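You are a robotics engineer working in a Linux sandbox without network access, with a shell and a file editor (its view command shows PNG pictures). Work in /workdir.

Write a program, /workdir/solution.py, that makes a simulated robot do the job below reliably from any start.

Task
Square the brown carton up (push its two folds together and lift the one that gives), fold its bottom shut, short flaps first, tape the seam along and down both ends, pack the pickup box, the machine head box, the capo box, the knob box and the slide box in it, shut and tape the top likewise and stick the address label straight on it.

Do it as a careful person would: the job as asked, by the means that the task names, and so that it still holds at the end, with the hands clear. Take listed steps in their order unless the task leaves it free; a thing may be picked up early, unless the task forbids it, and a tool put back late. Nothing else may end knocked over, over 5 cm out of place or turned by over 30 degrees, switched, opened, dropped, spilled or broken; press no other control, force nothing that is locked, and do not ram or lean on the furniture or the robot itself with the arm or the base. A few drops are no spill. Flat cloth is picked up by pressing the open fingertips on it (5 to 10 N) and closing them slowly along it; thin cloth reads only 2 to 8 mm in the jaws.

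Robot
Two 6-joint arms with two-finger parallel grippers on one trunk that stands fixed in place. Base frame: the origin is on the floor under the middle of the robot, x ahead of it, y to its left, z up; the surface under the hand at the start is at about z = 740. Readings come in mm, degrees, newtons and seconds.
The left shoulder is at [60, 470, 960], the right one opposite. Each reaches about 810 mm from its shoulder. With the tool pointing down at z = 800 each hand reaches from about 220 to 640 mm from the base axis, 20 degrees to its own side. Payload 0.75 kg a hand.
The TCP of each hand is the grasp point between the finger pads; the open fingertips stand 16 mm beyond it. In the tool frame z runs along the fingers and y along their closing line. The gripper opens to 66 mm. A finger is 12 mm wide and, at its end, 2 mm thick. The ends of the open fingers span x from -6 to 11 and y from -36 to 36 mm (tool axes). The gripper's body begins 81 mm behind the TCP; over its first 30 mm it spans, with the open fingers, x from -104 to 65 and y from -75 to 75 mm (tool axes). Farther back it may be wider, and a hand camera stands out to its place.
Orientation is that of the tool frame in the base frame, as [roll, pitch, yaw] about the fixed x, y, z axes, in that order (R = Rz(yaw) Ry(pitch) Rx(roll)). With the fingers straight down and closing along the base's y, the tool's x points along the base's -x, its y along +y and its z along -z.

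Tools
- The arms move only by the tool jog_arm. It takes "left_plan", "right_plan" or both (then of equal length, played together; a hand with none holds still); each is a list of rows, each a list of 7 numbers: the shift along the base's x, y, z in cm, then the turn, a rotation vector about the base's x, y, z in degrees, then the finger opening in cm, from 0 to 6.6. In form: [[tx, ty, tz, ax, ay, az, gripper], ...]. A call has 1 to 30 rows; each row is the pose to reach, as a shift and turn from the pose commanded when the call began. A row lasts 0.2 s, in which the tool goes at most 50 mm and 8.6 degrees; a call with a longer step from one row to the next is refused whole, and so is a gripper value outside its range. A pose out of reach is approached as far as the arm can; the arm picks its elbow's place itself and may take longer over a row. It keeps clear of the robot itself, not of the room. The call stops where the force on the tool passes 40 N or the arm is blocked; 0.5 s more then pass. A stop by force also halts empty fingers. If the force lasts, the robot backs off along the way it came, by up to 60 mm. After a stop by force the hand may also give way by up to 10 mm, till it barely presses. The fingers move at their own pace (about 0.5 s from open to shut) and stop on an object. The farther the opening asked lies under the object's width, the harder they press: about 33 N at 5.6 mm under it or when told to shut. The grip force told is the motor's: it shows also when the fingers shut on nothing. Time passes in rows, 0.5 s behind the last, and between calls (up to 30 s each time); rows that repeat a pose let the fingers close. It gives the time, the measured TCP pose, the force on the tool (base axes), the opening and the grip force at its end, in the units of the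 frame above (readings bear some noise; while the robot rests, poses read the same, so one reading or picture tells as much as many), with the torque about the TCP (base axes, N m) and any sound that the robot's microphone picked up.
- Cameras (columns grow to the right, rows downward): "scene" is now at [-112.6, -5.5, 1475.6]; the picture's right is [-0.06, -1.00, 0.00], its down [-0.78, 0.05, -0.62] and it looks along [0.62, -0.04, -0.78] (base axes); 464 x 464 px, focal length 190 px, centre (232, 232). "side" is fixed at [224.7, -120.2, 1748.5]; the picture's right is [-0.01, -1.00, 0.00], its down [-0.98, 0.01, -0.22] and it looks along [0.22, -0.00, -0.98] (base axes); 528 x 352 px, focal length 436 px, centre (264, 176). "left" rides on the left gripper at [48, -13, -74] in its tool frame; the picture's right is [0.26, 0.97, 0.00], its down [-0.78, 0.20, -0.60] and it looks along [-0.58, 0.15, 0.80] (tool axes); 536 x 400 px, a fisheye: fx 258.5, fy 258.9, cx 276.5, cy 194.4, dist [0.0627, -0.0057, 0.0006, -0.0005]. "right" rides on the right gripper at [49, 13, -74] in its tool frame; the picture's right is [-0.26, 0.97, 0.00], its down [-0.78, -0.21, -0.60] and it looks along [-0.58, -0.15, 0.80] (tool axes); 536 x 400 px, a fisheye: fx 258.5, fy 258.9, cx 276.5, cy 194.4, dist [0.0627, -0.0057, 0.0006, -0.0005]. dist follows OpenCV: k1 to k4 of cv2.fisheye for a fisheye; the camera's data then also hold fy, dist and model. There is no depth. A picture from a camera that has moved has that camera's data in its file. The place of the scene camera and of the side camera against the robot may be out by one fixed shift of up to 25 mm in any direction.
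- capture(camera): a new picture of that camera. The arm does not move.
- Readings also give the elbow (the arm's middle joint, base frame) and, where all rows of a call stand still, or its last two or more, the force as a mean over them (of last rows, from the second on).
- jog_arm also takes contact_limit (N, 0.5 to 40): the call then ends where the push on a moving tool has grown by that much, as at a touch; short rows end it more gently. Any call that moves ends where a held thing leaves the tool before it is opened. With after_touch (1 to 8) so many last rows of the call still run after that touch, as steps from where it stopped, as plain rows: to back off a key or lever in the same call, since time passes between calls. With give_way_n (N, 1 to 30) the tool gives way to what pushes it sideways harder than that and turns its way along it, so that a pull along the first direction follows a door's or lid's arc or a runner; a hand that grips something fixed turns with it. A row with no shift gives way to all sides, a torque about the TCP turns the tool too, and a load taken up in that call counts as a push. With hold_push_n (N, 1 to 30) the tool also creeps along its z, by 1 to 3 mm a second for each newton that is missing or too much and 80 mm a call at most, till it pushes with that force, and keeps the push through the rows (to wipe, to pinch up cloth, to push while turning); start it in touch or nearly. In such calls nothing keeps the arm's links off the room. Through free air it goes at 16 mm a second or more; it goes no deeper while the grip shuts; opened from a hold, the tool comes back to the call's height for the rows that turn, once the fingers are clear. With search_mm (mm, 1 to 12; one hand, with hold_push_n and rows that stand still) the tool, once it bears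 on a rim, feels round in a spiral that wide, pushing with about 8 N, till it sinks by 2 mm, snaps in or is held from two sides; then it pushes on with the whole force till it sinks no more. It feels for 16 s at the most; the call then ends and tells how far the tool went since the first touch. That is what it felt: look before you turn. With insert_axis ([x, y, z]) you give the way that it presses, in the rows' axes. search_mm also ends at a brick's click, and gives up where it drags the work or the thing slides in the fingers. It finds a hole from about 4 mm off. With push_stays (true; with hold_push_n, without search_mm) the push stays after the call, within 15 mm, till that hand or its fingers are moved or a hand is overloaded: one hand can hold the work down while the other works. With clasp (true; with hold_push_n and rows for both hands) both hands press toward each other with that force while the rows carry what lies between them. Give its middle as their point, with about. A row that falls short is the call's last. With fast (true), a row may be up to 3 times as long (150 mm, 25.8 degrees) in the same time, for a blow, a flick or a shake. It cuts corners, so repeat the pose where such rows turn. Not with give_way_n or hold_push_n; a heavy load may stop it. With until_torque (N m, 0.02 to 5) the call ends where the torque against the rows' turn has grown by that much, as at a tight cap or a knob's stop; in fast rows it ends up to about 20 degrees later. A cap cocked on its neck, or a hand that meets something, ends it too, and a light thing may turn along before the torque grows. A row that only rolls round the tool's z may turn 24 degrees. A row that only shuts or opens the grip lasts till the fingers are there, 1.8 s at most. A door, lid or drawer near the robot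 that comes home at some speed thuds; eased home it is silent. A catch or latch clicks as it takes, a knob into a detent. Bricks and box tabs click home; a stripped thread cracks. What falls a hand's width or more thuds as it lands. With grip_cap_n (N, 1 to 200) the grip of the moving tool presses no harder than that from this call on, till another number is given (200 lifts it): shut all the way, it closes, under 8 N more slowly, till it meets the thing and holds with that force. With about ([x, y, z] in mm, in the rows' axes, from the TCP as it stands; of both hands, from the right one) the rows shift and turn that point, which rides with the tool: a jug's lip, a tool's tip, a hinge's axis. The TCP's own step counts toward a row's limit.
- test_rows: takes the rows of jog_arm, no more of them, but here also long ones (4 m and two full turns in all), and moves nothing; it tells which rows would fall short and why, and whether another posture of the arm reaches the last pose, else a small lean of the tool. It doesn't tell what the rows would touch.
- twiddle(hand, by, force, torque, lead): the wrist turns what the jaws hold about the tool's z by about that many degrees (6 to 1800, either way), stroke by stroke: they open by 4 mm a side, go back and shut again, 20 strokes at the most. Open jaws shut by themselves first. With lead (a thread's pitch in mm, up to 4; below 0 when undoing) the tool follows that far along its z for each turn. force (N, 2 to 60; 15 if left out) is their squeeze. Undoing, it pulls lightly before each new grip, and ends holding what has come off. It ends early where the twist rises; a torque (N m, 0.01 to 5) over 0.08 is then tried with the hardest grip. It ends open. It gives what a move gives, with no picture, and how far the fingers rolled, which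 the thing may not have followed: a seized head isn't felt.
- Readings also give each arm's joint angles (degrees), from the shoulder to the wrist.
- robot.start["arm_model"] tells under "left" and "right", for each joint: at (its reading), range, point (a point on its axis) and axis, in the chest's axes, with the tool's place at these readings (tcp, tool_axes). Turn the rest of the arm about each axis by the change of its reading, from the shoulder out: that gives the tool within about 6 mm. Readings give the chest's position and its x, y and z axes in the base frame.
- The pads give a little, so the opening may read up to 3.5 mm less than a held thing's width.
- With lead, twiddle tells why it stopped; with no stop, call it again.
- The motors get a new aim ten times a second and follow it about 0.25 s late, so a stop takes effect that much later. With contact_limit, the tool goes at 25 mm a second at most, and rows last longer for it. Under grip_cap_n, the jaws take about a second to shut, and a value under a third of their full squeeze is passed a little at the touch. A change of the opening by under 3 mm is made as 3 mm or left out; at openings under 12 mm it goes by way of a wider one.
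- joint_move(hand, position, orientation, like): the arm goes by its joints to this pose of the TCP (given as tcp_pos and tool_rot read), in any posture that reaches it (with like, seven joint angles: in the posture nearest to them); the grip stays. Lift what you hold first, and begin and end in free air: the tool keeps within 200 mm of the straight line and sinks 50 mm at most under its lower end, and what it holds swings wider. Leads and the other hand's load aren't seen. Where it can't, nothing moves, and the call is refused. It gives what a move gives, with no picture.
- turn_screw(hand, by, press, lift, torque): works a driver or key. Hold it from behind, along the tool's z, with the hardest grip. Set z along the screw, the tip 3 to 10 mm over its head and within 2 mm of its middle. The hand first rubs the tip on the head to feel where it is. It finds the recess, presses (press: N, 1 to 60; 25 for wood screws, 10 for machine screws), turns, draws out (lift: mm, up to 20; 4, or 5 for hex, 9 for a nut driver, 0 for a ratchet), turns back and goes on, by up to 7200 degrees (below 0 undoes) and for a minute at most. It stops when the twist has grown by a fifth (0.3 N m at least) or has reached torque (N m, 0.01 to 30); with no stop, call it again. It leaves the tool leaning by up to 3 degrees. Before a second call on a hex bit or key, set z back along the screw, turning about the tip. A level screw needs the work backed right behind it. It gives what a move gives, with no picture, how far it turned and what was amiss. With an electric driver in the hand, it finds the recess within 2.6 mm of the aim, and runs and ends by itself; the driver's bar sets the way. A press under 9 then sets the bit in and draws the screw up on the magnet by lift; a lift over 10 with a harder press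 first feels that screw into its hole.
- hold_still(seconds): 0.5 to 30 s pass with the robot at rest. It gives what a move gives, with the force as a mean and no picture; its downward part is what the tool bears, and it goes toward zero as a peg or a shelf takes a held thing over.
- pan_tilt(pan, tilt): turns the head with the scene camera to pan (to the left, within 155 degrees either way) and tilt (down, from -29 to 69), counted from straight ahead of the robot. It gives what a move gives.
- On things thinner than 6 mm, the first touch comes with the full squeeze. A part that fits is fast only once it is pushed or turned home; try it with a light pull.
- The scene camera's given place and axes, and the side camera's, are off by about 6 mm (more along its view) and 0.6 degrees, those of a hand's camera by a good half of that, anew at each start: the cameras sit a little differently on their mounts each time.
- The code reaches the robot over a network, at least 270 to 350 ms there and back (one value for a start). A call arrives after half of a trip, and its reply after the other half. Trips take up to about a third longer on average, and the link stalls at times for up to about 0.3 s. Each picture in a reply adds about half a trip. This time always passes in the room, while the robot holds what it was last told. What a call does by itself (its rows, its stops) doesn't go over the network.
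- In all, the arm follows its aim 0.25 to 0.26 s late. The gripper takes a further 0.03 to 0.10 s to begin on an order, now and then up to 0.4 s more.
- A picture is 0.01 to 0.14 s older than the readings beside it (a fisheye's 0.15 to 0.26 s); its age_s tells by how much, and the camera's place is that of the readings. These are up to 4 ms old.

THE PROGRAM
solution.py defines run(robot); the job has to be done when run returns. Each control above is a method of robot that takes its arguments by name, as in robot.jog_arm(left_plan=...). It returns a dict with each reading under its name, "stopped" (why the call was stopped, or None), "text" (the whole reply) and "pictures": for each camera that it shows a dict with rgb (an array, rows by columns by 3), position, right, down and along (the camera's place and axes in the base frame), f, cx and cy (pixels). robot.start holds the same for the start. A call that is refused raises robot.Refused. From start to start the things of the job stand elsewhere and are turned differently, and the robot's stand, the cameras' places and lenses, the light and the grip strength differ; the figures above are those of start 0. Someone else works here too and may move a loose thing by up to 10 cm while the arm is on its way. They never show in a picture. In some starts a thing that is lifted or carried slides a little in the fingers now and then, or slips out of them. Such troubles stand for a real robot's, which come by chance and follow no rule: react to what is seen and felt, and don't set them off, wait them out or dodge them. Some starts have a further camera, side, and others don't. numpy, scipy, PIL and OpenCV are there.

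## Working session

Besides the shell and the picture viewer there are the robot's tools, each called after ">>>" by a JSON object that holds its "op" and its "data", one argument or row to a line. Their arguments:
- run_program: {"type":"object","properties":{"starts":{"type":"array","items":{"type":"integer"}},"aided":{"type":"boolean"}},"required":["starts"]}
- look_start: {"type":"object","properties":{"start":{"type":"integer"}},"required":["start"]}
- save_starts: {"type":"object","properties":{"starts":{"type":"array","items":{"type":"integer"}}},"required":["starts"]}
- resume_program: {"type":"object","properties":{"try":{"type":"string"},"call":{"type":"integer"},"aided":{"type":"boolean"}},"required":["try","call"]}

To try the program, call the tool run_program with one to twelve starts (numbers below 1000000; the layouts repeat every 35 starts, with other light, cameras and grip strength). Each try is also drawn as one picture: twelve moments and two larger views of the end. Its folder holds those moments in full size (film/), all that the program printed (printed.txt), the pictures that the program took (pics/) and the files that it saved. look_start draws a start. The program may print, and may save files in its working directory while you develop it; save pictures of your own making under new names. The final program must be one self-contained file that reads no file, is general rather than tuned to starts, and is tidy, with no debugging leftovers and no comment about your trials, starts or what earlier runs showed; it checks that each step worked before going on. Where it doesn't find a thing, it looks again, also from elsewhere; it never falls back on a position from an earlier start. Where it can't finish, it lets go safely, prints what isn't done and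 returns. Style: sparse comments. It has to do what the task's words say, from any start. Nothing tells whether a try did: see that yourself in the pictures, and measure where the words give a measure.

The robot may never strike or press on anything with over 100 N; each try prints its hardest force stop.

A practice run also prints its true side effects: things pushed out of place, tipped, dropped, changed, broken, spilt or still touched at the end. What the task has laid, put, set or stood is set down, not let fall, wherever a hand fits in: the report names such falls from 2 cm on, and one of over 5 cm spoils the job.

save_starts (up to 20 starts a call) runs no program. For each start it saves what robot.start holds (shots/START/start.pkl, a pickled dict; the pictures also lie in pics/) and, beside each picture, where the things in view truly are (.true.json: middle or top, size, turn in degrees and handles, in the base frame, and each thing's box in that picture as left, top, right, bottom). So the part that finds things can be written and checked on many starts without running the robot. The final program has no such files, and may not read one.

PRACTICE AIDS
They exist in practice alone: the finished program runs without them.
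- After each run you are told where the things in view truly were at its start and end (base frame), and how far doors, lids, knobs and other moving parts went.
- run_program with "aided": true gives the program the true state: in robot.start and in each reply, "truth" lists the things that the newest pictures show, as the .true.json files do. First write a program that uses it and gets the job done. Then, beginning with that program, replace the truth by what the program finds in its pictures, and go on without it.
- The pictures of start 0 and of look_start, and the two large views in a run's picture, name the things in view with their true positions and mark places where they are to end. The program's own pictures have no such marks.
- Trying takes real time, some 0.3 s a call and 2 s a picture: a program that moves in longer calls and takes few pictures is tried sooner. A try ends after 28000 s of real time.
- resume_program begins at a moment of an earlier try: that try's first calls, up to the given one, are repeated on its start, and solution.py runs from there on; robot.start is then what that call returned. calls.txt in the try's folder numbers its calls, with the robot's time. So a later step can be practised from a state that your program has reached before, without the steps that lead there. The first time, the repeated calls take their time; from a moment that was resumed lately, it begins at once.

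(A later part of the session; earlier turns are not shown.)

```bash
cd /workdir/dev; cat core.py
```

```text
import re
from contextlib import suppress
from copy import copy
from itertools import islice, product

import cv2
import numpy as np
from scipy import ndimage
from scipy.spatial import cKDTree
from scipy.spatial.transform import Rotation


class Trouble(Exception):
    """A step failed in a way that the program can't mend."""


class Mishap(Trouble):
    """A move ended early; the step may be tried again."""


# ---------------------------------------------------------------- geometry

def V(*a):
    return np.array(a, float)


EX, EY, EZ = np.eye(3)
TABLE = 740.0


def unit(v):
    v = np.asarray(v, float)
    return v / np.linalg.norm(v)


def sind(a):
    return np.sin(np.radians(a))


def cosd(a):
    return np.cos(np.radians(a))


def wrap(a, period=360.0):
    return (a + period / 2) % period - period / 2


def heading(v):
    return np.degrees(np.arctan2(v[1], v[0]))


def Rx(a):
    c, s = cosd(a), sind(a)
    return np.array([[1, 0, 0], [0, c, -s], [0, s, c]])


def Ry(a):
    c, s = cosd(a), sind(a)
    return np.array([[c, 0, s], [0, 1, 0], [-s, 0, c]])


def Rz(a):
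    c, s = cosd(a), sind(a)
    return np.array([[c, -s, 0], [s, c, 0], [0, 0, 1]])


def turn(v):
    return cv2.Rodrigues(np.radians(np.asarray(v, float)))[0]


def turn_of(R):
    return Rotation.from_matrix(R).as_rotvec(degrees=True)


def axes(z, x=None, y=None):
    z = unit(z)
    x = unit(np.cross(y, z)) if x is None else unit(x - z * np.dot(x, z))
    return np.stack([x, np.cross(z, x), z], 1)


class Pose:
    def __init__(self, p=(0, 0, 0), R=np.eye(3)):
        self.p, self.R = np.array(p, float), np.array(R, float)

    def __matmul__(self, other):
        if isinstance(other, Pose):
            return Pose(self.p + self.R @ other.p, self.R @ other.R)
        return np.asarray(other, float) @ self.R.T + self.p

    def __add__(self, shift):
        return Pose(self.p + shift, self.R)

    def __sub__(self, shift):
        return Pose(self.p - shift, self.R)

    @property
    def yaw(self):
        return heading(self.R[:, 0])

    def inv(self):
        return Pose(-self.R.T @ self.p, self.R.T)

    def toward(self, other, t):
        return Pose(self.p + (other.p - self.p) * t, turn(turn_of(other.R @ self.R.T) * t) @ self.R)

    def gap(self, other):
        return np.linalg.norm(other.p - self.p), np.linalg.norm(turn_of(other.R @ self.R.T))

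    def turned(self, by, about):
        R = turn(by)
        return Pose(about + R @ (self.p - about), R @ self.R)


def place(x, y, z, yaw):
    return Pose((x, y, z), Rz(yaw))


def pointing(head, lean, roll=0.0):
    """Tool axes: fingers leaning from straight down toward a heading, rolled about themselves."""
    return Rz(head) @ Ry(180 - lean) @ Rz(roll)


def tip(point, R):
    """The tool pose that has the middle of the fingertips at a point."""
    return Pose(point - R[:, 2] * 16, R)


def finger(point, R, side, opening=66.0):
    """The tool pose that has one fingertip, the one toward a side, at a point."""
    return tip(point - R[:, 1] * np.sign(R[:, 1] @ side) * (opening / 2 + 1), R)


def resting(point, R, opening):
    """The tool pose that has the fingertips' lowest edge level with a point and their foremost edge over it."""
    corners = np.array([[x, y * (opening / 2 + 2), 16] for x in (-6, 6) for y in (-1, 1)]) @ R.T
    ahead, low = unit(R[:, 2] * V(1, 1, 0)), corners[:, 2].min()
    return Pose(point - EZ * low - ahead * (corners[corners[:, 2] < low + 12] @ ahead).max(), R)


# ---------------------------------------------------------------- arms

UPPER, FORE, HAND, CRANK = 305.85, 300.0, 199.8, 11.23
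Q_LOW, Q_HIGH = V(-173, -102, 26, -172, -102, -171), V(173, 71, 175, 172, 123, 171)
SAG = V(0, 0.567, 0.245, 2.19, 1.02, 3.0)
STICTION = V(0.19, 0.45, 0.32, 0.15, 0.26, 0.3)
HAND_BALLS = np.array([[0, 0, -160, 42], [0, 0, -120, 42], [0, 50, -96, 34], [0, -50, -96, 34], [-83, 0, -125, 34],
                       [-45, 0, -110, 26], [52, 0, -76, 22], [0, 0, -55, 34], [0, 0, -22, 18], [2, 0, 6, 10]], float)


def clearance(a, b):
    return (np.linalg.norm(a[:, None, :3] - b[None, :, :3], axis=2) - a[:, None, 3] - b[None, :, 3]).min()


def dense(poses, step=25.0, swing=6.0):
    out = poses[:1]
    for a, b in zip(poses, poses[1:]):
        count = max(1, int(np.ceil(max(np.divide(a.gap(b), (step, swing))))))
        out += [a.toward(b, (i + 1) / count) for i in range(count)]
    return out


def dots(points):
    """Points as balls without size."""
    return np.column_stack([points, np.zeros(len(points))])


def gauge(blocks):
    """For blocks given as (pose, size): a function that tells how far each of some balls is from the nearest."""
    p, R, half = (np.array(a) for a in zip(*((pose.p, pose.R, np.divide(size, 2)) for pose, size in blocks)))

    def gaps(balls):
        d = np.abs((balls[None, :, :3] - p[:, None]) @ R) - half[:, None]
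        return (np.linalg.norm(np.maximum(d, 0), axis=2) + np.minimum(d.max(2), 0)).min(0) - balls[:, 3]
    return gaps


class Room(dict):
    """What the arms must keep off: named blocks, and points that fill all else that stands on the table."""

    def __init__(self):
        super().__init__(table=(Pose((500, 0, TABLE - 100)), (1400, 3000, 200)),
                         stand=(Pose((-130, 0, 730)), (600, 1400, 200)), mast=(Pose((-130, 0, 1200)), (120, 120, 800)))
        self.clutter = cKDTree(np.zeros((1, 3)))

    def gauge(self, ignore=()):
        gaps = gauge([block for name, block in self.items() if not name.startswith(ignore)])
        return lambda balls: np.minimum(gaps(balls), self.clutter.query(balls[:, :3], distance_upper_bound=100)[0] - balls[:, 3])


class Arm:
    def __init__(self, name, start):
        self.name = name
        self.side = 1.0 if name == "left" else -1.0
        self.shoulder = V(60, 470 * self.side, 960)
        self.offset, self.shift = np.zeros(6), np.zeros(3)
        self.way, self.trim = np.zeros(6), np.zeros(6)
        self.astray = False
        self.bear()
        self.read(start)
        self.grip = 0.0 if start[name + '_grip_force'] > 5 else min(self.width, 66.0)
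        self.q = self.q_now
        self.sent = self.fk(self.q + self.lead(self.q, self.way))

    def read(self, reply):
        self.q_now = np.array(reply[self.name + "_joint angles"], float)[[0, 1, 3, 4, 5, 6]]
        self.raw = Pose(reply[self.name + "_tcp_pos"],
                        Rotation.from_euler("xyz", reply[self.name + "_tool_rot"], degrees=True).as_matrix())
        self.force = np.array(reply[self.name + "_contact_force"], float)
        self.moment = np.array(reply[self.name + "_moment"], float)
        self.width = reply[self.name + "_gripper_width"]

    def bear(self, load=0.0, cargo=np.zeros((0, 4))):
        """What the hand carries: its mass in kg, and its shape as balls in the tool's frame."""
        self.load, self.cargo = load, cargo

    @property
    def now(self):
        return self.true(self.q_now) @ self.fk(self.q_now).inv() @ self.raw

    @property
    def aim(self):
        return self.true(self.q)

    def true(self, q):
        return self.fk(q + self.offset) + self.shift

    def chain(self, q):
        s = -self.side
        A = Rz(s * q[0])
        elbow = self.shoulder + A @ Ry(q[1] + CRANK) @ EZ * UPPER
        B = A @ Ry(q[1] + q[2] - 90)
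        wrist = elbow + B[:, 0] * FORE
        C = B @ Rx(s * q[3])
        D = C @ Ry(q[4]) @ Rx(s * q[5])
        spin = np.array([s * EZ, A[:, 1], A[:, 1], s * B[:, 0], C[:, 1], s * D[:, 0]])
        return Pose(wrist + D[:, 0] * HAND, D @ Ry(90)), elbow, wrist, spin

    def fk(self, q):
        return self.chain(q)[0]

    def balls(self, q):
        """The arm as balls: rows of x, y, z, radius."""
        tool, elbow, wrist, _ = self.chain(q + self.offset)
        t, hand = np.arange(1, 7)[:, None] / 6, np.vstack([HAND_BALLS, self.cargo])
        points = np.vstack([self.shoulder + (elbow - self.shoulder) * t, elbow + (wrist - elbow) * t,
                            tool @ hand[:, :3]])
        return np.column_stack([points + self.shift, np.r_[[48] * 6, [40] * 6, hand[:, 3]]])

    def elbow_room(self, balls):
        """How far the hand keeps off the arm's own foot and upper arm."""
        out = np.linalg.norm(balls[10:, :2] - self.shoulder[:2], axis=1) + np.maximum(balls[10:, 2] - 1020, 0) / 2
        return min((out - balls[10:, 3]).min() - 108, clearance(balls[12:], balls[:4]) + 20)

    def postures(self, pose):
        raw = pose - self.shift
        s = -self.side
        d = raw.p - raw.R[:, 2] * HAND - self.shoulder
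        r, D = np.hypot(d[0], d[1]), np.linalg.norm(d)
        if D > UPPER + FORE - 1 or r < 60:
            return []
        a = np.degrees(np.arctan2(r, d[2]) - np.arccos((UPPER ** 2 + D * D - FORE ** 2) / (2 * UPPER * D)))
        f = np.degrees(np.arctan2(UPPER * cosd(a) - d[2], r - UPPER * sind(a)))
        M = (Rz(heading(d)) @ Ry(f)).T @ raw.R @ Ry(-90)
        found = []
        for k in (1, -1):
            q = V(s * heading(d), a - CRANK, f + 90 - a + CRANK,
                  s * np.degrees(np.arctan2(k * M[1, 0], -k * M[2, 0])),
                  k * np.degrees(np.arccos(np.clip(M[0, 0], -1, 1))),
                  s * np.degrees(np.arctan2(k * M[0, 1], k * M[0, 2]))) - self.offset
            if np.all(q >= Q_LOW) and np.all(q <= Q_HIGH):
                found.append(q)
        return found

    def ik(self, pose, near):
        return min(self.postures(pose), key=lambda q: np.abs(q - near).max(), default=None)

    def lead(self, q, way):
        """What to add to the joint angles so that the soft, sticky joints come to rest at q."""
        tool, elbow, wrist, spin = self.chain(q)
        pivots = np.array([self.shoulder, self.shoulder, elbow, wrist, wrist, wrist])
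        lever = lambda p: np.cross(spin, p - pivots)[:, 2] / 1000
        moment = (1 + self.load) * lever(tool.p) + 3.65 * lever(wrist) - 0.038 * np.cross(spin, tool.R[:, 0])[:, 2]
        moment[1] += 1.56 * lever(elbow)[1]
        sag = -moment * SAG
        return self.trim - sag + way * (STICTION + 0.56 * np.abs(sag))

    def follow(self, poses, start=None):
        """Joint angles along poses, or None where the arm can't follow them in one posture."""
        q, path = self.q if start is None else start, []
        for pose in poses:
            nxt = self.ik(pose, q)
            if nxt is None or np.abs(nxt - q).max() > 45:
                return None
            path.append(nxt)
            q = nxt
        return path


class Rig:
    def __init__(self, robot):
        self.robot = robot
        self.left, self.right = Arm("left", robot.start), Arm("right", robot.start)
        self.arms = (self.left, self.right)
        self.reply = robot.start
        self.room, self.sounds = Room(), []
        self.dice = np.random.default_rng(0)

    def other(self, arm):
        return self.right if arm is self.left else self.left

    def take(self, reply):
        self.reply = reply
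        self.sounds += [line for line in reply["text"].split("\n") if "heard" in line]
        for arm in self.arms:
            arm.read(reply)
        return reply

    def resync(self, arm):
        """After a stop, what the motors are told is known only roughly."""
        arm.q, arm.astray = arm.q_now, True
        arm.sent = arm.fk(arm.q + arm.lead(arm.q, arm.way))

    def by_joints(self, arm, q):
        """A short move in joint space, which also makes the command known again after a stop."""
        arm.trim, way = np.zeros(6), np.clip(arm.way + (q - arm.q) / 0.15, -1, 1)
        pose = arm.fk(q + arm.lead(q, way))
        try:
            self.take(self.robot.joint_move(
                hand=arm.name, position=pose.p.tolist(), like=np.insert(q, 2, 0).tolist(),
                orientation=Rotation.from_matrix(pose.R).as_euler("xyz", degrees=True).tolist()))
        except self.robot.Refused as e:
            log('JOINT MOVE refused', e)
            return False
        arm.q, arm.way, arm.sent, arm.astray = q, way, pose, False
        return True

    def play(self, tracks, **options):
        """Run joint tracks {arm: [(q, grip)]} of one length. Tells why they stopped, if they did."""
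        last, steps = {arm: (arm.q, arm.way, arm.sent, arm.grip) for arm in tracks}, []
        for goals in zip(*tracks.values()):
            step = {}
            for arm, (q, grip) in zip(tracks, goals):
                way = np.clip(last[arm][1] + (q - last[arm][0]) / 0.15, -1, 1)
                step[arm] = (q, way, arm.fk(q + arm.lead(q, way)), grip)
            parts = int(max(max(np.divide(last[arm][2].gap(step[arm][2]), (48, 8.3))) for arm in tracks)) + 1
            steps += [{arm: (q, way, last[arm][2].toward(pose, (i + 1) / parts), grip)
                       for arm, (q, way, pose, grip) in step.items()} for i in range(parts)]
            last = step
        for first in range(0, len(steps), 30):
            batch = steps[first:first + 30]
            plans = {arm.name + "_plan": [[*((pose.p - arm.sent.p) / 10).tolist(),
                                           *turn_of(pose.R @ arm.sent.R.T).tolist(), float(grip) / 10]
                                          for _, _, pose, grip in (step[arm] for step in batch)] for arm in tracks}
            reply = self.take(self.robot.jog_arm(**plans, **options))
            stop = reply["stopped"]
            for arm in tracks:
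                arm.q, arm.way, arm.sent, arm.grip = batch[-1][arm]
                if arm.name + " hand out of reach" in reply["text"]:
                    stop = stop or "out of reach"
            if stop:
                for arm in self.arms if "measured one" in stop and "force" in stop else tracks:
                    self.resync(arm)
                log('STOP', stop, [l for l in reply['text'].split('\n') if 'reach' in l])
                row = re.search(r"row (\d+).*left the tool", stop)
                if row and not any(arm.load for arm in tracks):
                    rest = steps[first + int(row.group(1)):] or steps[-1:]
                    return self.play({arm: [(step[arm][0], step[arm][3]) for step in rest] for arm in tracks}, **options)
                return stop
        return None

    def move(self, ways, step=25.0, swing=6.0, **options):
        """Straight moves through way points: {arm: [pose or (pose, grip)]}, the lists of one length."""
        ways = {arm: way if isinstance(way, list) else [way] for arm, way in ways.items()}
        at = {arm: (arm.aim, arm.grip) for arm in ways}
        poses, grips = {arm: [] for arm in ways}, {arm: [] for arm in ways}
        for k in range(len(next(iter(ways.values())))):
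            goal = {arm: way[k] if isinstance(way[k], tuple) else (way[k], at[arm][1]) for arm, way in ways.items()}
            count = max(1, *(int(np.ceil(max(np.divide(at[arm][0].gap(goal[arm][0]), (step, swing))) - 1e-6))
                             for arm in ways))
            for arm in ways:
                poses[arm] += [at[arm][0].toward(goal[arm][0], (i + 1) / count) for i in range(count)]
                grips[arm] += [goal[arm][1]] * count
            at = goal
        tracks = {}
        for arm in ways:
            path = arm.follow(poses[arm])
            if path is None:
                raise Mishap(f"the {arm.name} arm can't reach {np.round(poses[arm][-1].p)}")
            tracks[arm] = list(zip(path, grips[arm]))
        stop = self.play(tracks, **options)
        if stop:
            raise Mishap(stop)

    def rate(self, arm, poses, ignore=(), beside=None):
        """The best way for an arm along poses: (cost, joint path). The cost is infinite where there is none."""
        poses, gap, best = dense(poses), self.room.gauge(ignore), (np.inf, None)
        for first in arm.postures(poses[0]):
            path = arm.follow(poses, first)
            if path is None:
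                continue
            Q = np.array(path)
            shapes = [arm.balls(q) for q in path[::2] + path[-1:]]
            balls = np.vstack(shapes)
            free = min(gap(balls).min(), np.inf if beside is None else clearance(balls, beside) + 10,
                       *map(arm.elbow_room, shapes))
            slack = min((Q - Q_LOW).min(), (Q_HIGH - Q).min())
            jerk = np.abs(np.diff(Q, axis=0)).max(initial=0)
            if free > -4 and slack > 4 and jerk < 25:
                cost = (max(0, 20 - free, 26 - 3 * free) + max(0, 15 - slack) + max(0, jerk - 10)
                        + max(0, 20 - np.abs(Q[:, 4]).min()) / 2 + np.abs(first - arm.q).max() / 60)
                best = min(best, (cost, path), key=lambda b: b[0])
        return best

    def route(self, arm, goal, ignore=()):
        """Joint way points to a posture, clear of the room and the other arm."""
        gap, beside = self.room.gauge(ignore), self.other(arm).balls(self.other(arm).q)

        def free(q):
            balls = arm.balls(q)
            return min(gap(balls).min(), clearance(balls, beside), arm.elbow_room(balls))

        def legs(a, b):
            # The rolls can't be steered while the wrist is nearly straight.
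            if a[4] * b[4] > 0 and (abs(a[3] - b[3]) < 6 or min(abs(a[4]), abs(b[4])) > 18):
                return [[b]]
            bent = lambda q, like: np.r_[q[:4], np.copysign(max(q[4] * np.sign(like[4]), 22), like[4]), q[5]]
            return [[bent(a, like), bent(b, like), b] for like in (a, b)]

        ends = [(q, free(q)) for q in (arm.q, goal)]

        def passable(a, b):
            for t in np.linspace(0, 1, int(np.abs((b - a) * V(1, 1, 1, 0.5, 0.5, 0.3)).max() / 2.5) + 2)[1:]:
                q = a + (b - a) * t
                need = min(20, *(room - 3 + np.abs(q - end).max() / 2 for end, room in ends))
                if np.any(q < np.minimum(Q_LOW, arm.q)) or np.any(q > np.maximum(Q_HIGH, arm.q)) or free(q) < need:
                    return False
            return True

        def through(stops):
            way = [arm.q]
            for stop in stops:
                leg = next((leg for leg in legs(way[-1], stop) if all(map(passable, way[-1:] + leg, leg))), None)
                if leg is None:
                    return None
                way += leg
            return way[1:]

        raised = lambda q, by: q - V(0, by, 0, 0, 0, 0)
        tries = [[goal]] + [[raised(arm.q, a), raised(goal, b), goal]
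                            for a, b in ((12, 12), (0, 25), (25, 0), (25, 25), (40, 40))]
        for k in range(300):
            if k >= len(tries):
                jolt = lambda: self.dice.normal(0, 1, 6) * V(20, 15, 20, 25, 30, 30)
                tries.append([raised(arm.q, 25) + jolt(), raised(goal, 25) + jolt(), goal])
            way = through(tries[k])
            if way:
                return way
        raise Trouble(f"the {arm.name} arm finds no free way")

    def travel(self, arm, goal, grip=None, ignore=(), **options):
        grip = arm.grip if grip is None else grip
        for _ in range(3):
            track, at, stop, arm.trim = [], arm.q, None, np.zeros(6)
            for q in self.route(arm, goal, ignore):
                if q[4] * at[4] < 0:
                    stop, track = track and self.play({arm: track}, **options), []
                    if stop:
                        break
                    if self.by_joints(arm, q):
                        at = q
                probe = [arm.fk(at + (q - at) * t) for t in np.linspace(0, 1, 13)]
                steps = np.array([a.gap(b) for a, b in zip(probe, probe[1:])]).max(0) * 12
                count = int(np.ceil(max(steps[0] / 32, steps[1] / 6.5, np.abs(q - at).max() / 9) - 1e-3))
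                track += [(at + (q - at) * (i + 1) / count, grip) for i in range(count)]
                at = q
            if not stop and (track or grip != arm.grip):
                stop = self.play({arm: track or [(goal, grip)]}, **options)
            if np.abs(arm.q_now - goal).max() < 12 and not stop:
                if arm.astray:
                    self.by_joints(arm, goal)
                return
            log('TRAVEL MISS', arm.name, stop, arm.q_now, goal)
            if np.abs(arm.q_now - arm.q).max() > 12:
                self.resync(arm)
        raise Mishap(f"the {arm.name} arm doesn't get where it is sent")

    def choose(self, arm, plans, ignore=(), beside=None):
        """The best of some plans, each a list of legs of poses: (cost, plan, joint path)."""
        best = (np.inf, None, None)
        for k, plan in enumerate(plans):
            cost, path = self.rate(arm, sum(plan, []), ignore, beside)
            if cost + 0.1 * k < best[0]:
                best = (cost + 0.1 * k, plan, path)
            if best[0] < 2.5 + 0.1 * k:
                break
        return best

    def begin(self, arm, plans, grip=None, ignore=(), beside=None, **options):
        """Go to the start of the best of some plans, and give that plan."""
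        other = self.other(arm)
        cost, plan, path = self.choose(arm, plans, ignore, other.balls(other.q) if beside is None else beside)
        log('begin', __import__('sys')._getframe(1).f_code.co_name, arm.name, round(cost, 1), plan and [i for i, p in enumerate(plans) if p is plan], len(plans), path and path[0])
        if plan is None:
            log('WHY', explain(self, arm, plans, ignore, other.balls(other.q) if beside is None else beside))
            raise Mishap(f"the {arm.name} arm can't work at {np.round(plans[0][-1][-1].p)}")
        self.travel(arm, path[0], grip, **options)
        return plan

    def settle(self, *arms, within=1.5, tries=3):
        """Take out what is left between the aim and the reading. For free air only."""
        for _ in range(tries):
            off = [arm for arm in arms if arm.now.gap(arm.aim)[0] > within or arm.now.gap(arm.aim)[1] > 1.0]
            if not off:
                return
            for arm in off:
                miss = arm.q - arm.q_now
                miss[np.abs(miss) < 0.07] = 0
                arm.trim = np.clip(arm.trim + 0.8 * miss, -4, 4)
                arm.way = np.where(miss == 0, arm.way, np.sign(miss))
            self.play({arm: [(arm.q, arm.grip)] for arm in off})

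    def fingers(self, arm, grip, **options):
        arm.grip = grip
        self.take(self.robot.jog_arm(**{arm.name + "_plan": [[0, 0, 0, 0, 0, 0, grip / 10]]}, **options))
        return arm.width
```

```bash
cd /workdir/dev; cat things.py plans.py
```

```text
# ---------------------------------------------------------------- the things

LONG, WIDE, HIGH, FLAP, CARD = 122.0, 82.0, 101.0, 81.0, 3.3
INNER = V(120, 80)
BOXES = {"pickup box": V(88, 52, 38), "machine head box": V(96, 52, 32), "capo box": V(78, 42, 26),
         "knob box": V(56, 40, 28), "slide box": V(72, 32, 32)}
LABEL, FEEDER = V(114, 76, 0), V(118, 120, 75)
ROLL, ROLLER = V(34.5, 8, 0), V(141, -50, 0)
# Where both hands can work on the standing carton, and the heights of its rim when it is bottom up and upright.
WORK, BOTTOM_UP, UPRIGHT = place(378, -182, TABLE, -52), HIGH + FLAP, HIGH + CARD / 2
INWARD = (EX, -EX, EY, -EY)


def cuboid(size):
    ring = np.array([(1, 1, 1), (1, -1, 1), (-1, -1, 1), (-1, 1, 1)])
    return np.array([np.roll(ring, k, 1) * side for k in range(3) for side in (1, -1)]) * np.divide(size, 2)


def drum(centre, radius, height):
    stave = cuboid((2 * radius, 0.4 * radius, height))[:4]
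    return np.vstack([place(*centre, yaw) @ stave for yaw in np.arange(8) * 22.5])


def edge_points(faces, count=6):
    """Points round each face, and the directions of the edges that they lie on."""
    along = (np.roll(faces, -1, 1) - faces)[:, :, None] / count + np.zeros((count, 1))
    return (faces[:, :, None] + along * (np.arange(count)[:, None] + 0.5)).reshape(-1, 3), along.reshape(-1, 3)


class Carton:
    """Lying, its frame is on the table under the lowest wall and its open end is toward -y.
    Standing, its frame is in the middle of the upper rim. The flaps are those of the open end."""

    def __init__(self, frame, standing=False, skew=90.0, flaps=(0, 0, 0, 0), floored=False):
        self.frame, self.standing, self.skew, self.floored = frame, standing, skew, floored
        self.flaps = np.array(flaps, float)

    @property
    def rim(self):
        if self.standing:
            return self.frame
        return self.frame @ Pose((INNER[1] * cosd(self.skew), -HIGH / 2, CARD + INNER[1] * sind(self.skew)), Rx(90))

    def faces(self):
        """Walls and flaps as rectangles, in the base frame."""
        across = INNER[1] * V(cosd(self.skew), sind(self.skew), 0)
        corner = lambda i, j: EX * INNER[0] * i + across * j
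        hinges = [(corner(-1, 1), corner(-1, -1)), (corner(1, -1), corner(1, 1)),
                  (corner(-1, -1), corner(1, -1)), (corner(1, 1), corner(-1, 1))]
        faces = []
        for k, (a, b) in enumerate(hinges):
            inward, drop = np.cross(EZ, unit(b - a)), EZ * (4 if k < 2 else 0)
            a, b = a - inward * CARD / 2, b - inward * CARD / 2
            faces.append([a - drop, b - drop, b + drop - EZ * HIGH, a + drop - EZ * HIGH])
            for base, up, angle in ((-drop, EZ, self.flaps[k]), (drop - EZ * HIGH, -EZ, 90 * self.floored)):
                out = FLAP * (up * cosd(angle) + inward * sind(angle))
                c, d = a + base + unit(b - a) * 3, b + base - unit(b - a) * 3
                faces.append([c, d, d + out, c + out])
        return self.rim @ np.array(faces)

    def skin(self):
        faces = self.faces()
        normal = np.cross(faces[:, 1] - faces[:, 0], faces[:, 2] - faces[:, 1])[:, None]
        normal *= CARD / 2 / np.linalg.norm(normal, axis=2, keepdims=True)
        return np.vstack([faces + normal, faces - normal])

    def sweep(self, way):
        """Points all over the carton as it goes along with a way's poses."""
        points = way[0].inv() @ edge_points(self.faces())[0]
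        return np.vstack([pose @ points for pose in dense(way, 40, 15)])

    def block(self):
        points = self.frame.inv() @ self.faces().reshape(-1, 3)
        low, high = points.min(0), points.max(0)
        return self.frame @ Pose((low + high) / 2), high - low + 4


def on_flap(k, angle, radius, along=0.0, off=5.0):
    """A point over the outer face of a flap, in the rim's frame."""
    inward = INWARD[k]
    hinge = -inward * LONG - EZ * 4 + EY * along if k < 2 else -inward * WIDE + EX * along
    return hinge + radius * (EZ * cosd(angle) + inward * sind(angle)) + off * (EZ * sind(angle) - inward * cosd(angle))


def gun_at(x, z, tilt):
    """The tape gun with its roller at a place over the seam, in the rim's frame."""
    R = np.stack([-EZ, EX, -EY], 1) @ Rz(-tilt)
    return Pose(V(x, 0, z) - R @ ROLLER, R)


# ---------------------------------------------------------------- plans: ways to do a move, each a list of legs

def inside(frame, plans):
    return [[[frame @ pose for pose in leg] for leg in plan] for plan in plans]


def around(pose, xs, ys, turns):
    """Places near a pose, as (cost, pose)."""
    return [(np.hypot(x, y) / 3 + abs(yaw), place(*(pose.p + V(x, y, 0)), pose.yaw + yaw)) for x, y, yaw in product(xs, ys, turns)]


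def stop_plans(flat):
    """Shut fingers stand on the table against the carton's left fold."""
    def plan(head, roll):
        at = lambda s, z, lean: resting(V(s - LONG, 0, z), pointing(head, lean, roll), 0)
        return [[at(-16, 70, 32), at(-16, 14, 32)], [at(-16, -6, 32), at(7, -6, 32)], [at(4, -5, 41)], [at(-25, 15, 38)]]
    return inside(flat, [plan(head, roll) for head in (0, -12, 12, -24, 24) for roll in (90, -90)])


def prise_plans(flat, squeeze):
    """Open fingers push the right fold in and lift it."""
    def plan(lean):
        at = lambda x, z: resting(V(x, 0, z), pointing(180, lean), 66)
        end = LONG + 2 * WIDE
        arc = lambda skew, more: at(LONG + 2 * WIDE * cosd(skew) - more, 2 * WIDE * sind(skew) - 6)
        return [[at(end + 16, 70), at(end + 16, 14)], [at(end + 16, -4), at(end - 18, -3)],
                [at(end - squeeze + 8, 12), at(end - squeeze, 26), arc(18, squeeze), arc(30, squeeze - 12), arc(42, 20)],
                [arc(skew, 14) for skew in (56, 70, 85)], [arc(60, 0), arc(40, -10), arc(30, -40)]]
    return inside(flat, [plan(lean) for lean in (49, 45, 53)])


def cradle_plans(tube, skew):
    """Open fingers take the upper right edge, bring it upright and bear down on it."""
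    def plan(head, roll):
        def at(angle, deep, down=0.0):
            R = pointing(180 + head, min(55, 90 - angle / 2), roll)
            return tip(V(LONG + 163 * cosd(angle), 0, CARD + 163 * sind(angle) - down) + R[:, 2] * deep, R)
        arc = [at(angle, 24, max(0, angle - 50) * 0.2) for angle in np.linspace(min(skew + 8, 88), 90, 5)]
        firm = arc[-1] + V(6, 0, -9)
        return [[at(skew, -30) + EZ * 50, at(skew, -25)], [at(skew, 15), *arc, firm],
                [firm + V(6, 0, 12), firm + V(18, 0, 24), firm + V(60, 0, 55)]]
    return inside(tube, [plan(head, roll) for head in (0, 8, -8) for roll in (90, -90)])


def crease_plans(tube):
    """Shut fingers fold the left short flap in, which then keeps the tube square."""
    def plan(head, lean):
        R = pointing(head, lean)
        at = lambda a: tip(V(-LONG + 55 * sind(a) - 7 * cosd(a), 4 - HIGH / 2 - 55 * cosd(a) - 7 * sind(a), 80), R)
        return [[at(-25) + V(-35, 0, 70), at(-25) - EX * 15], [at(a) for a in (-15, 10, 35, 60, 80, 100, 118)],
                [at(80), at(40), at(5), at(-25) + V(-35, 0, 70)]]
    return inside(tube, [plan(head, lean) for lean in (68, 64, 60) for head in (55, 48, 63)])


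def upend_way(carton, goal):
    """The carton's middle on the way from lying to standing."""
    start, end = (rim @ Pose((0, 0, -HIGH / 2)) for rim in (carton.rim, goal))
    level = lambda pose: Pose(V(*pose.p[:2], TABLE + (128 if carton.floored else 175)), pose.R)
    return [start, start + EZ * 25, *(level(start.toward(end, t)) for t in (0.25, 0.5, 0.75)), end + EZ * 24, end + EZ * 10, end]


def upend_plans(carton, goal):
    """Pinch the upper long flap of the lying carton and stand the carton on its other end."""
    start, *carry, end = upend_way(carton, goal)

    def plan(slant, side, pitch):
        hold = Pose((WIDE * cosd(carton.skew), WIDE * sind(carton.skew), HIGH / 2 + 50),
                    axes(V(-sind(slant), 0, -cosd(slant)), y=EY * side))
        grip = start @ hold.turned(-EX * pitch, hold.p)
        return [[grip @ Pose((0, 0, -62 / cosd(slant / 1.3)))], [grip], [pose @ hold for pose in carry], [end @ hold],
                [end @ hold + EZ * 75]]
    return [plan(slant * side, side, pitch) for pitch in (0, 10) for slant in (0, 18, 30, -16) for side in (1, -1)]


def short_flap_plans(rim):
    """The upper of two open fingers folds the left short flap."""
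    def plan(lean, roll):
        at = lambda a: finger(on_flap(0, a, 66 * cosd(lean) - 1, 20, 3), pointing(0, lean, roll), EZ)
        return [[at(-20) + EZ * 70, at(-20)], [at(a) for a in (0, 20, 40, 60, 75, 90)], [at(60), at(20) + V(-30, 0, 25)]]
    return inside(rim, [plan(lean, roll) for lean in (42, 38, 34) for roll in (90, -90)])


def wedge_plans(rim):
    """Open fingers fold the right short flap, then hold both down from the gap between them."""
    def plan(head, y):
        R = pointing(head, 0)
        at = lambda a: tip(on_flap(1, a, 66, y, 3) - EX * 34, R)
        return [[at(-24) + EZ * 45, at(-24)], [at(a) for a in (0, 20, 40, 60, 75, 90)],
                [tip(V(x, y, z), R) for x, z in ((12, -11), (-14, -13), (-3, -27))], [tip(V(10, y + 10, 95), R)]]
    return inside(rim, [plan(head, 44) for head in (90, -90)])


def near_flap_plans(rim, angle):
    """One of two open fingers folds the near long flap and bears down on it."""
    def plan(head, lean):
        at = lambda a, r, roll: finger(on_flap(2, a, r, -80), Rx(roll) @ pointing(head, lean), EY)
        fold = [at(*key) for key in ((0, 64, 0), (20, 64, 5), (40, 64, 10), (60, 62, 15), (75, 60, 20), (90, 60, 24))]
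        return [[at(angle - 28, 64, 0) + V(-45, 0, 25), at(angle - 28, 64, 0)], fold + [fold[-1] - EZ * 19],
                [fold[-1] + V(0, -15, 75)]]
    return inside(rim, [plan(head, lean) for head in (0, -10, 10, -20) for lean in (45, 38, 52)])


def far_flap_plans(rim, angle):
    """Shut fingers draw the far long flap down."""
    def plan(head, lean):
        R = pointing(head, lean, head - 90)
        at = lambda a: tip(on_flap(3, a, 62, -60, 6), R)
        return [[tip(V(-30, 110 - angle, 100), R), at(angle - 30)], [at(a) for a in (0, 20, 40, 60, 75, 90)] + [at(90) - EZ * 10],
                [at(70), at(35) + EZ * 20, tip(V(20, 70, 110), R)]]
    return inside(rim, [plan(head, lean) for head, lean in ((130, 25), (125, 30), (120, 35), (145, 25), (160, 30))])


def span_plans(rim):
    """Open fingers press both long flaps down across the seam."""
    def plan(head, lean, roll):
        at = lambda z: tip(V(-30, 0, z), pointing(head, lean, roll))
        return [[at(100), at(72)], [at(30), at(-25)], [at(45)]]
    return inside(rim, [plan(head, lean, roll) for roll in (0, 180) for lean in (45, 38, 52) for head in (0, -10, 10)])


def steady_plans(rim):
    """Shut fingers bear on the carton's top beside the gun's way."""
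    def plan(x, head, lean, roll):
        at = lambda z: tip(V(x, 60, z), pointing(head, lean, roll))
        return [[at(45)], [at(-18)], [at(60)]]
    return inside(rim, [plan(x, head, lean, roll) for x in (-60, -30) for head in (-50, -35, -65)
                        for lean in (55, 45) for roll in (90, -90, 0)])


TAPE_WAY = [[(165, 45, 15), (165, -52, 15), (140, -52, 15)], [(96, -52, 15), (96, -34, 15)],
            [(96, -5, 15), (116, 4, 15), (124, 14, 15), (121, 22, 15), (111, 21, 15), (106, 3, 15), (32, 3, 12)],
            [(-40, 3, -12), (-100, 3, -38), (-122, 3, -50), (-138, 4, -52), (-138, -4, -52), (-118, -12, -52), (-112, -30, -52),
             (-110, -55, -52)], [(-150, -55, -52), (-180, 0, -30), (-190, 85, 0)]]


def tape_plans(rim, hold):
    return inside(rim, [[[gun_at(*key) @ hold for key in leg] for leg in TAPE_WAY]])


def clasp_way(start, end, quarter):
    """The point between the hands, as they move the carton and turn it by a quarter or not at all."""
    high = TABLE + 166
    heights = [start.p[2] + 18, high - 8, high, high, high, high - 25, end.p[2] + 15] if quarter else [start.p[2] + 8] * 7
    return [Pose(V(*(start.p + (end.p - start.p) * t)[:2], z), Rz(start.yaw + wrap(end.yaw - start.yaw) * t) @ Rx(-quarter * t))
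            for t, z in zip((0, 0, 0.1, 0.3, 0.5, 0.7, 0.9, 1, 1), (start.p[2], *heights, end.p[2]))]


def clasp_plans(arm, start, end, quarter):
    """One hand's part in moving the carton between two hands that press on its end walls."""
    first, *carry, last = clasp_way(start, end, quarter)

    def plan(slant, bias, roll):
        up = Rx(bias + quarter / 2) @ EZ
        R = axes(EX * arm.side * cosd(slant) - up * sind(slant), x=-up) @ Rz(roll)
        hand = lambda off: tip(-EX * arm.side * (LONG + 2 + off + 3 * sind(slant)), R)
        return [[first @ hand(30) + EZ * 40, first @ hand(18)], [first @ hand(-14)], [pose @ hand(-14) for pose in carry],
                [last @ hand(-14)], [last @ hand(25), last @ hand(50) + EZ * 30]]
    return [plan(slant, bias, roll) for bias in (0, 15, -15, 28, -28) for slant in ((46, 52) if quarter else (40, 32, 25))
            for roll in (90, -90)]


def spread_plans(arm, rim, angle):
    """Each hand bends one long flap outward from within."""
    k, heads, leans = (3, (0, -12, 12), (33, 38, 28)) if arm.side > 0 else (2, (90, 105, 120), (22, 30, 15))

    def plan(head, lean, roll):
        at = lambda a: tip(on_flap(k, a, 66, -20, -4), pointing(head, lean, roll))
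        return [[at(angle + 13) + EZ * 60, at(angle + 13)], [at(a) for a in (-2, -16, -30, -45)], [at(-25), at(-8) + EZ * 45]]
    return inside(rim, [plan(head, lean, roll) for roll in (0, 180, 90, -90) for lean in leans for head in heads
                        if roll != 180 or k == 2])


def drag_plans(arm, start, end, xs):
    """Fingertips press on the flat carton and take it along."""
    way = [start.toward(end, t) for t in (0.25, 0.5, 0.75, 1)]

    def plan(spot, head, lean, roll):
        R = pointing(heading((start @ spot + end @ spot) / 2 - arm.shoulder) + head, lean, roll)
        at = lambda frame, z: tip(frame @ spot + EZ * z, R)
        lag = 7 * unit(end @ spot - start @ spot + EZ * 1e-6)
        return [[at(start, 75), at(start, 15)], [at(start, -9)], [at(frame, -9) + lag for frame in way],
                [at(end, -6), at(end, 75)]]
    return [plan(V(x, y, 9), head, lean, roll) for y in (0, 40) for x in xs
            for lean in (8, 16, 24, 33, 42) for head in (0, 30, -30) for roll in (0, 180)]


def box_holds(size, packing=False):
    """Ways to take a box across its width, the plainest first, as the tool in the box's frame."""
    most = min(16, size[0] / 2 - 18)
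    if packing:
        keys = [(lean, 180, -most) for lean in (0, 10, 18)]
    else:
        keys = [(lean, roll, 8 * sind(lean)) for lean in (0, 14, 28, 40) for roll in (0, 180)]
        keys += [(40, 0, -most / 2), (45, 0, -most / 2), (45, 180, -most / 2), (50, 0, -most / 2), (48, 0, 16 - size[0] / 2)]
    return [place(0, 0, 0, end) @ tip(V(x, 0, size[2] / 2 - 17), pointing(0, lean, roll))
            for lean, roll, x in keys for end in (0, 180)]


def rake_plans(arm, box, size, hook, out):
    """Shut fingers draw a far box against a direction: by the far edge of one end, which also turns it, or by its top."""
    x, y, _ = box.R.T @ out

    def plan(end, head, lean):
        R = pointing(heading(box.p - arm.shoulder) + head, lean)
        point = box @ V(end * (size[0] / 2 - (11 if hook else 18)), np.sign(y) * (size[1] / 2 if hook else 4 * abs(y)), size[2] / 2)
        at = lambda ahead, z: tip(point + out * ahead + EZ * z, R)
        first, depth = (24, -8) if hook else (4, -5)
        return [[at(first, 75), at(first, 20)], [at(first, depth)], [at(first - 68, depth)], [at(first - 62, 70)]]
    ends = [end for end in (-np.sign(x), np.sign(x)) if end * x < 0.3]
    return [plan(end, head, lean) for end in ends for lean in (42, 47, 51, 35, 29, 23) for head in (0, 12, -12, 30)
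            if abs(y) > 0.5 or not hook]


def finger_balls(tool, opening):
    points = [(0, side * (opening / 2 + out), z) for side in (1, -1) for out, z in ((2, 10), (7, -8))]
    return np.column_stack([tool @ np.array(points), [5, 9] * 2])


def over(tool, height, tilt):
    """A pose above another; a tilt on the way keeps the wrist from passing through its straight."""
    return tool.turned(unit(np.cross(EZ, tool.R[:, 2])) * tilt * height / 150, tool.p) + EZ * height


def gun_plans(gun):
    """Where the wrist can't roll as far as the handle asks, the fingers take it askew and turn it."""
    def plan(lean, tilt, skew):
        tool = gun @ Pose((-52, -18.4, 0), pointing(skew, lean, 180))
        return [[over(tool, 100, tilt), over(tool, 50, tilt)], [tool + EZ * 2], [over(tool, z, tilt) for z in (80, 150)]]
    return [plan(lean, tilt, skew) for skew in (0, 8, -8) for tilt in (0, 20, -20) for lean in (48, 44, 53, 40)]


def label_holds():
    return [tip(V(17 - LABEL[0] / 2, 0, 0), pointing(0, 63, roll) @ Ry(skew))
            for skew in (0, 15, -15, 30, -30) for roll in (90, -90)]


def label_spot(rim, arm):
    """The label's place on the near long flap, turned as a hand brings it."""
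    return rim @ place(0, -WIDE / 2, CARD / 2, 90 - 90 * arm.side)


def peel_plan(label, hold):
    at = lambda back, z: label @ (hold + V(-back, 0, z))
    return [[at(70, 50), at(40, 3)], [at(0, 3)], [at(10, 6), at(60, 20), at(105, 40), at(115, 130)]]


def lay_plan(spot, hold):
    """The drooping label meets the carton with its free end first."""
    at = lambda ahead, z: spot @ (hold + V(ahead, 0, z))
    return [[at(27, 110), at(27, 80)], [at(27, 64), at(18, 50), at(8, 32), at(2, 16), at(0, 6)], [at(-18, 11), at(-50, 16), at(-90, 70)]]


def dab_plans(spot, xs):
    """Shut fingertips press the label down, a strip at a time; a wipe would drag the carton along."""
    def plan(head, lean, roll):
        at = lambda x, z: tip(V(x, 0, z), pointing(head, lean, roll))
        return [[at(xs[0] + 25, 70), at(xs[0], 25)], [at(x, z) for x in xs for z in (12, -8, 12)][:-1], [at(xs[-1], 70)]]
    return inside(spot, [plan(head, lean, roll) for head in (150, 180, 120) for lean in (30, 20, 40) for roll in (0, 90, -90)])
```

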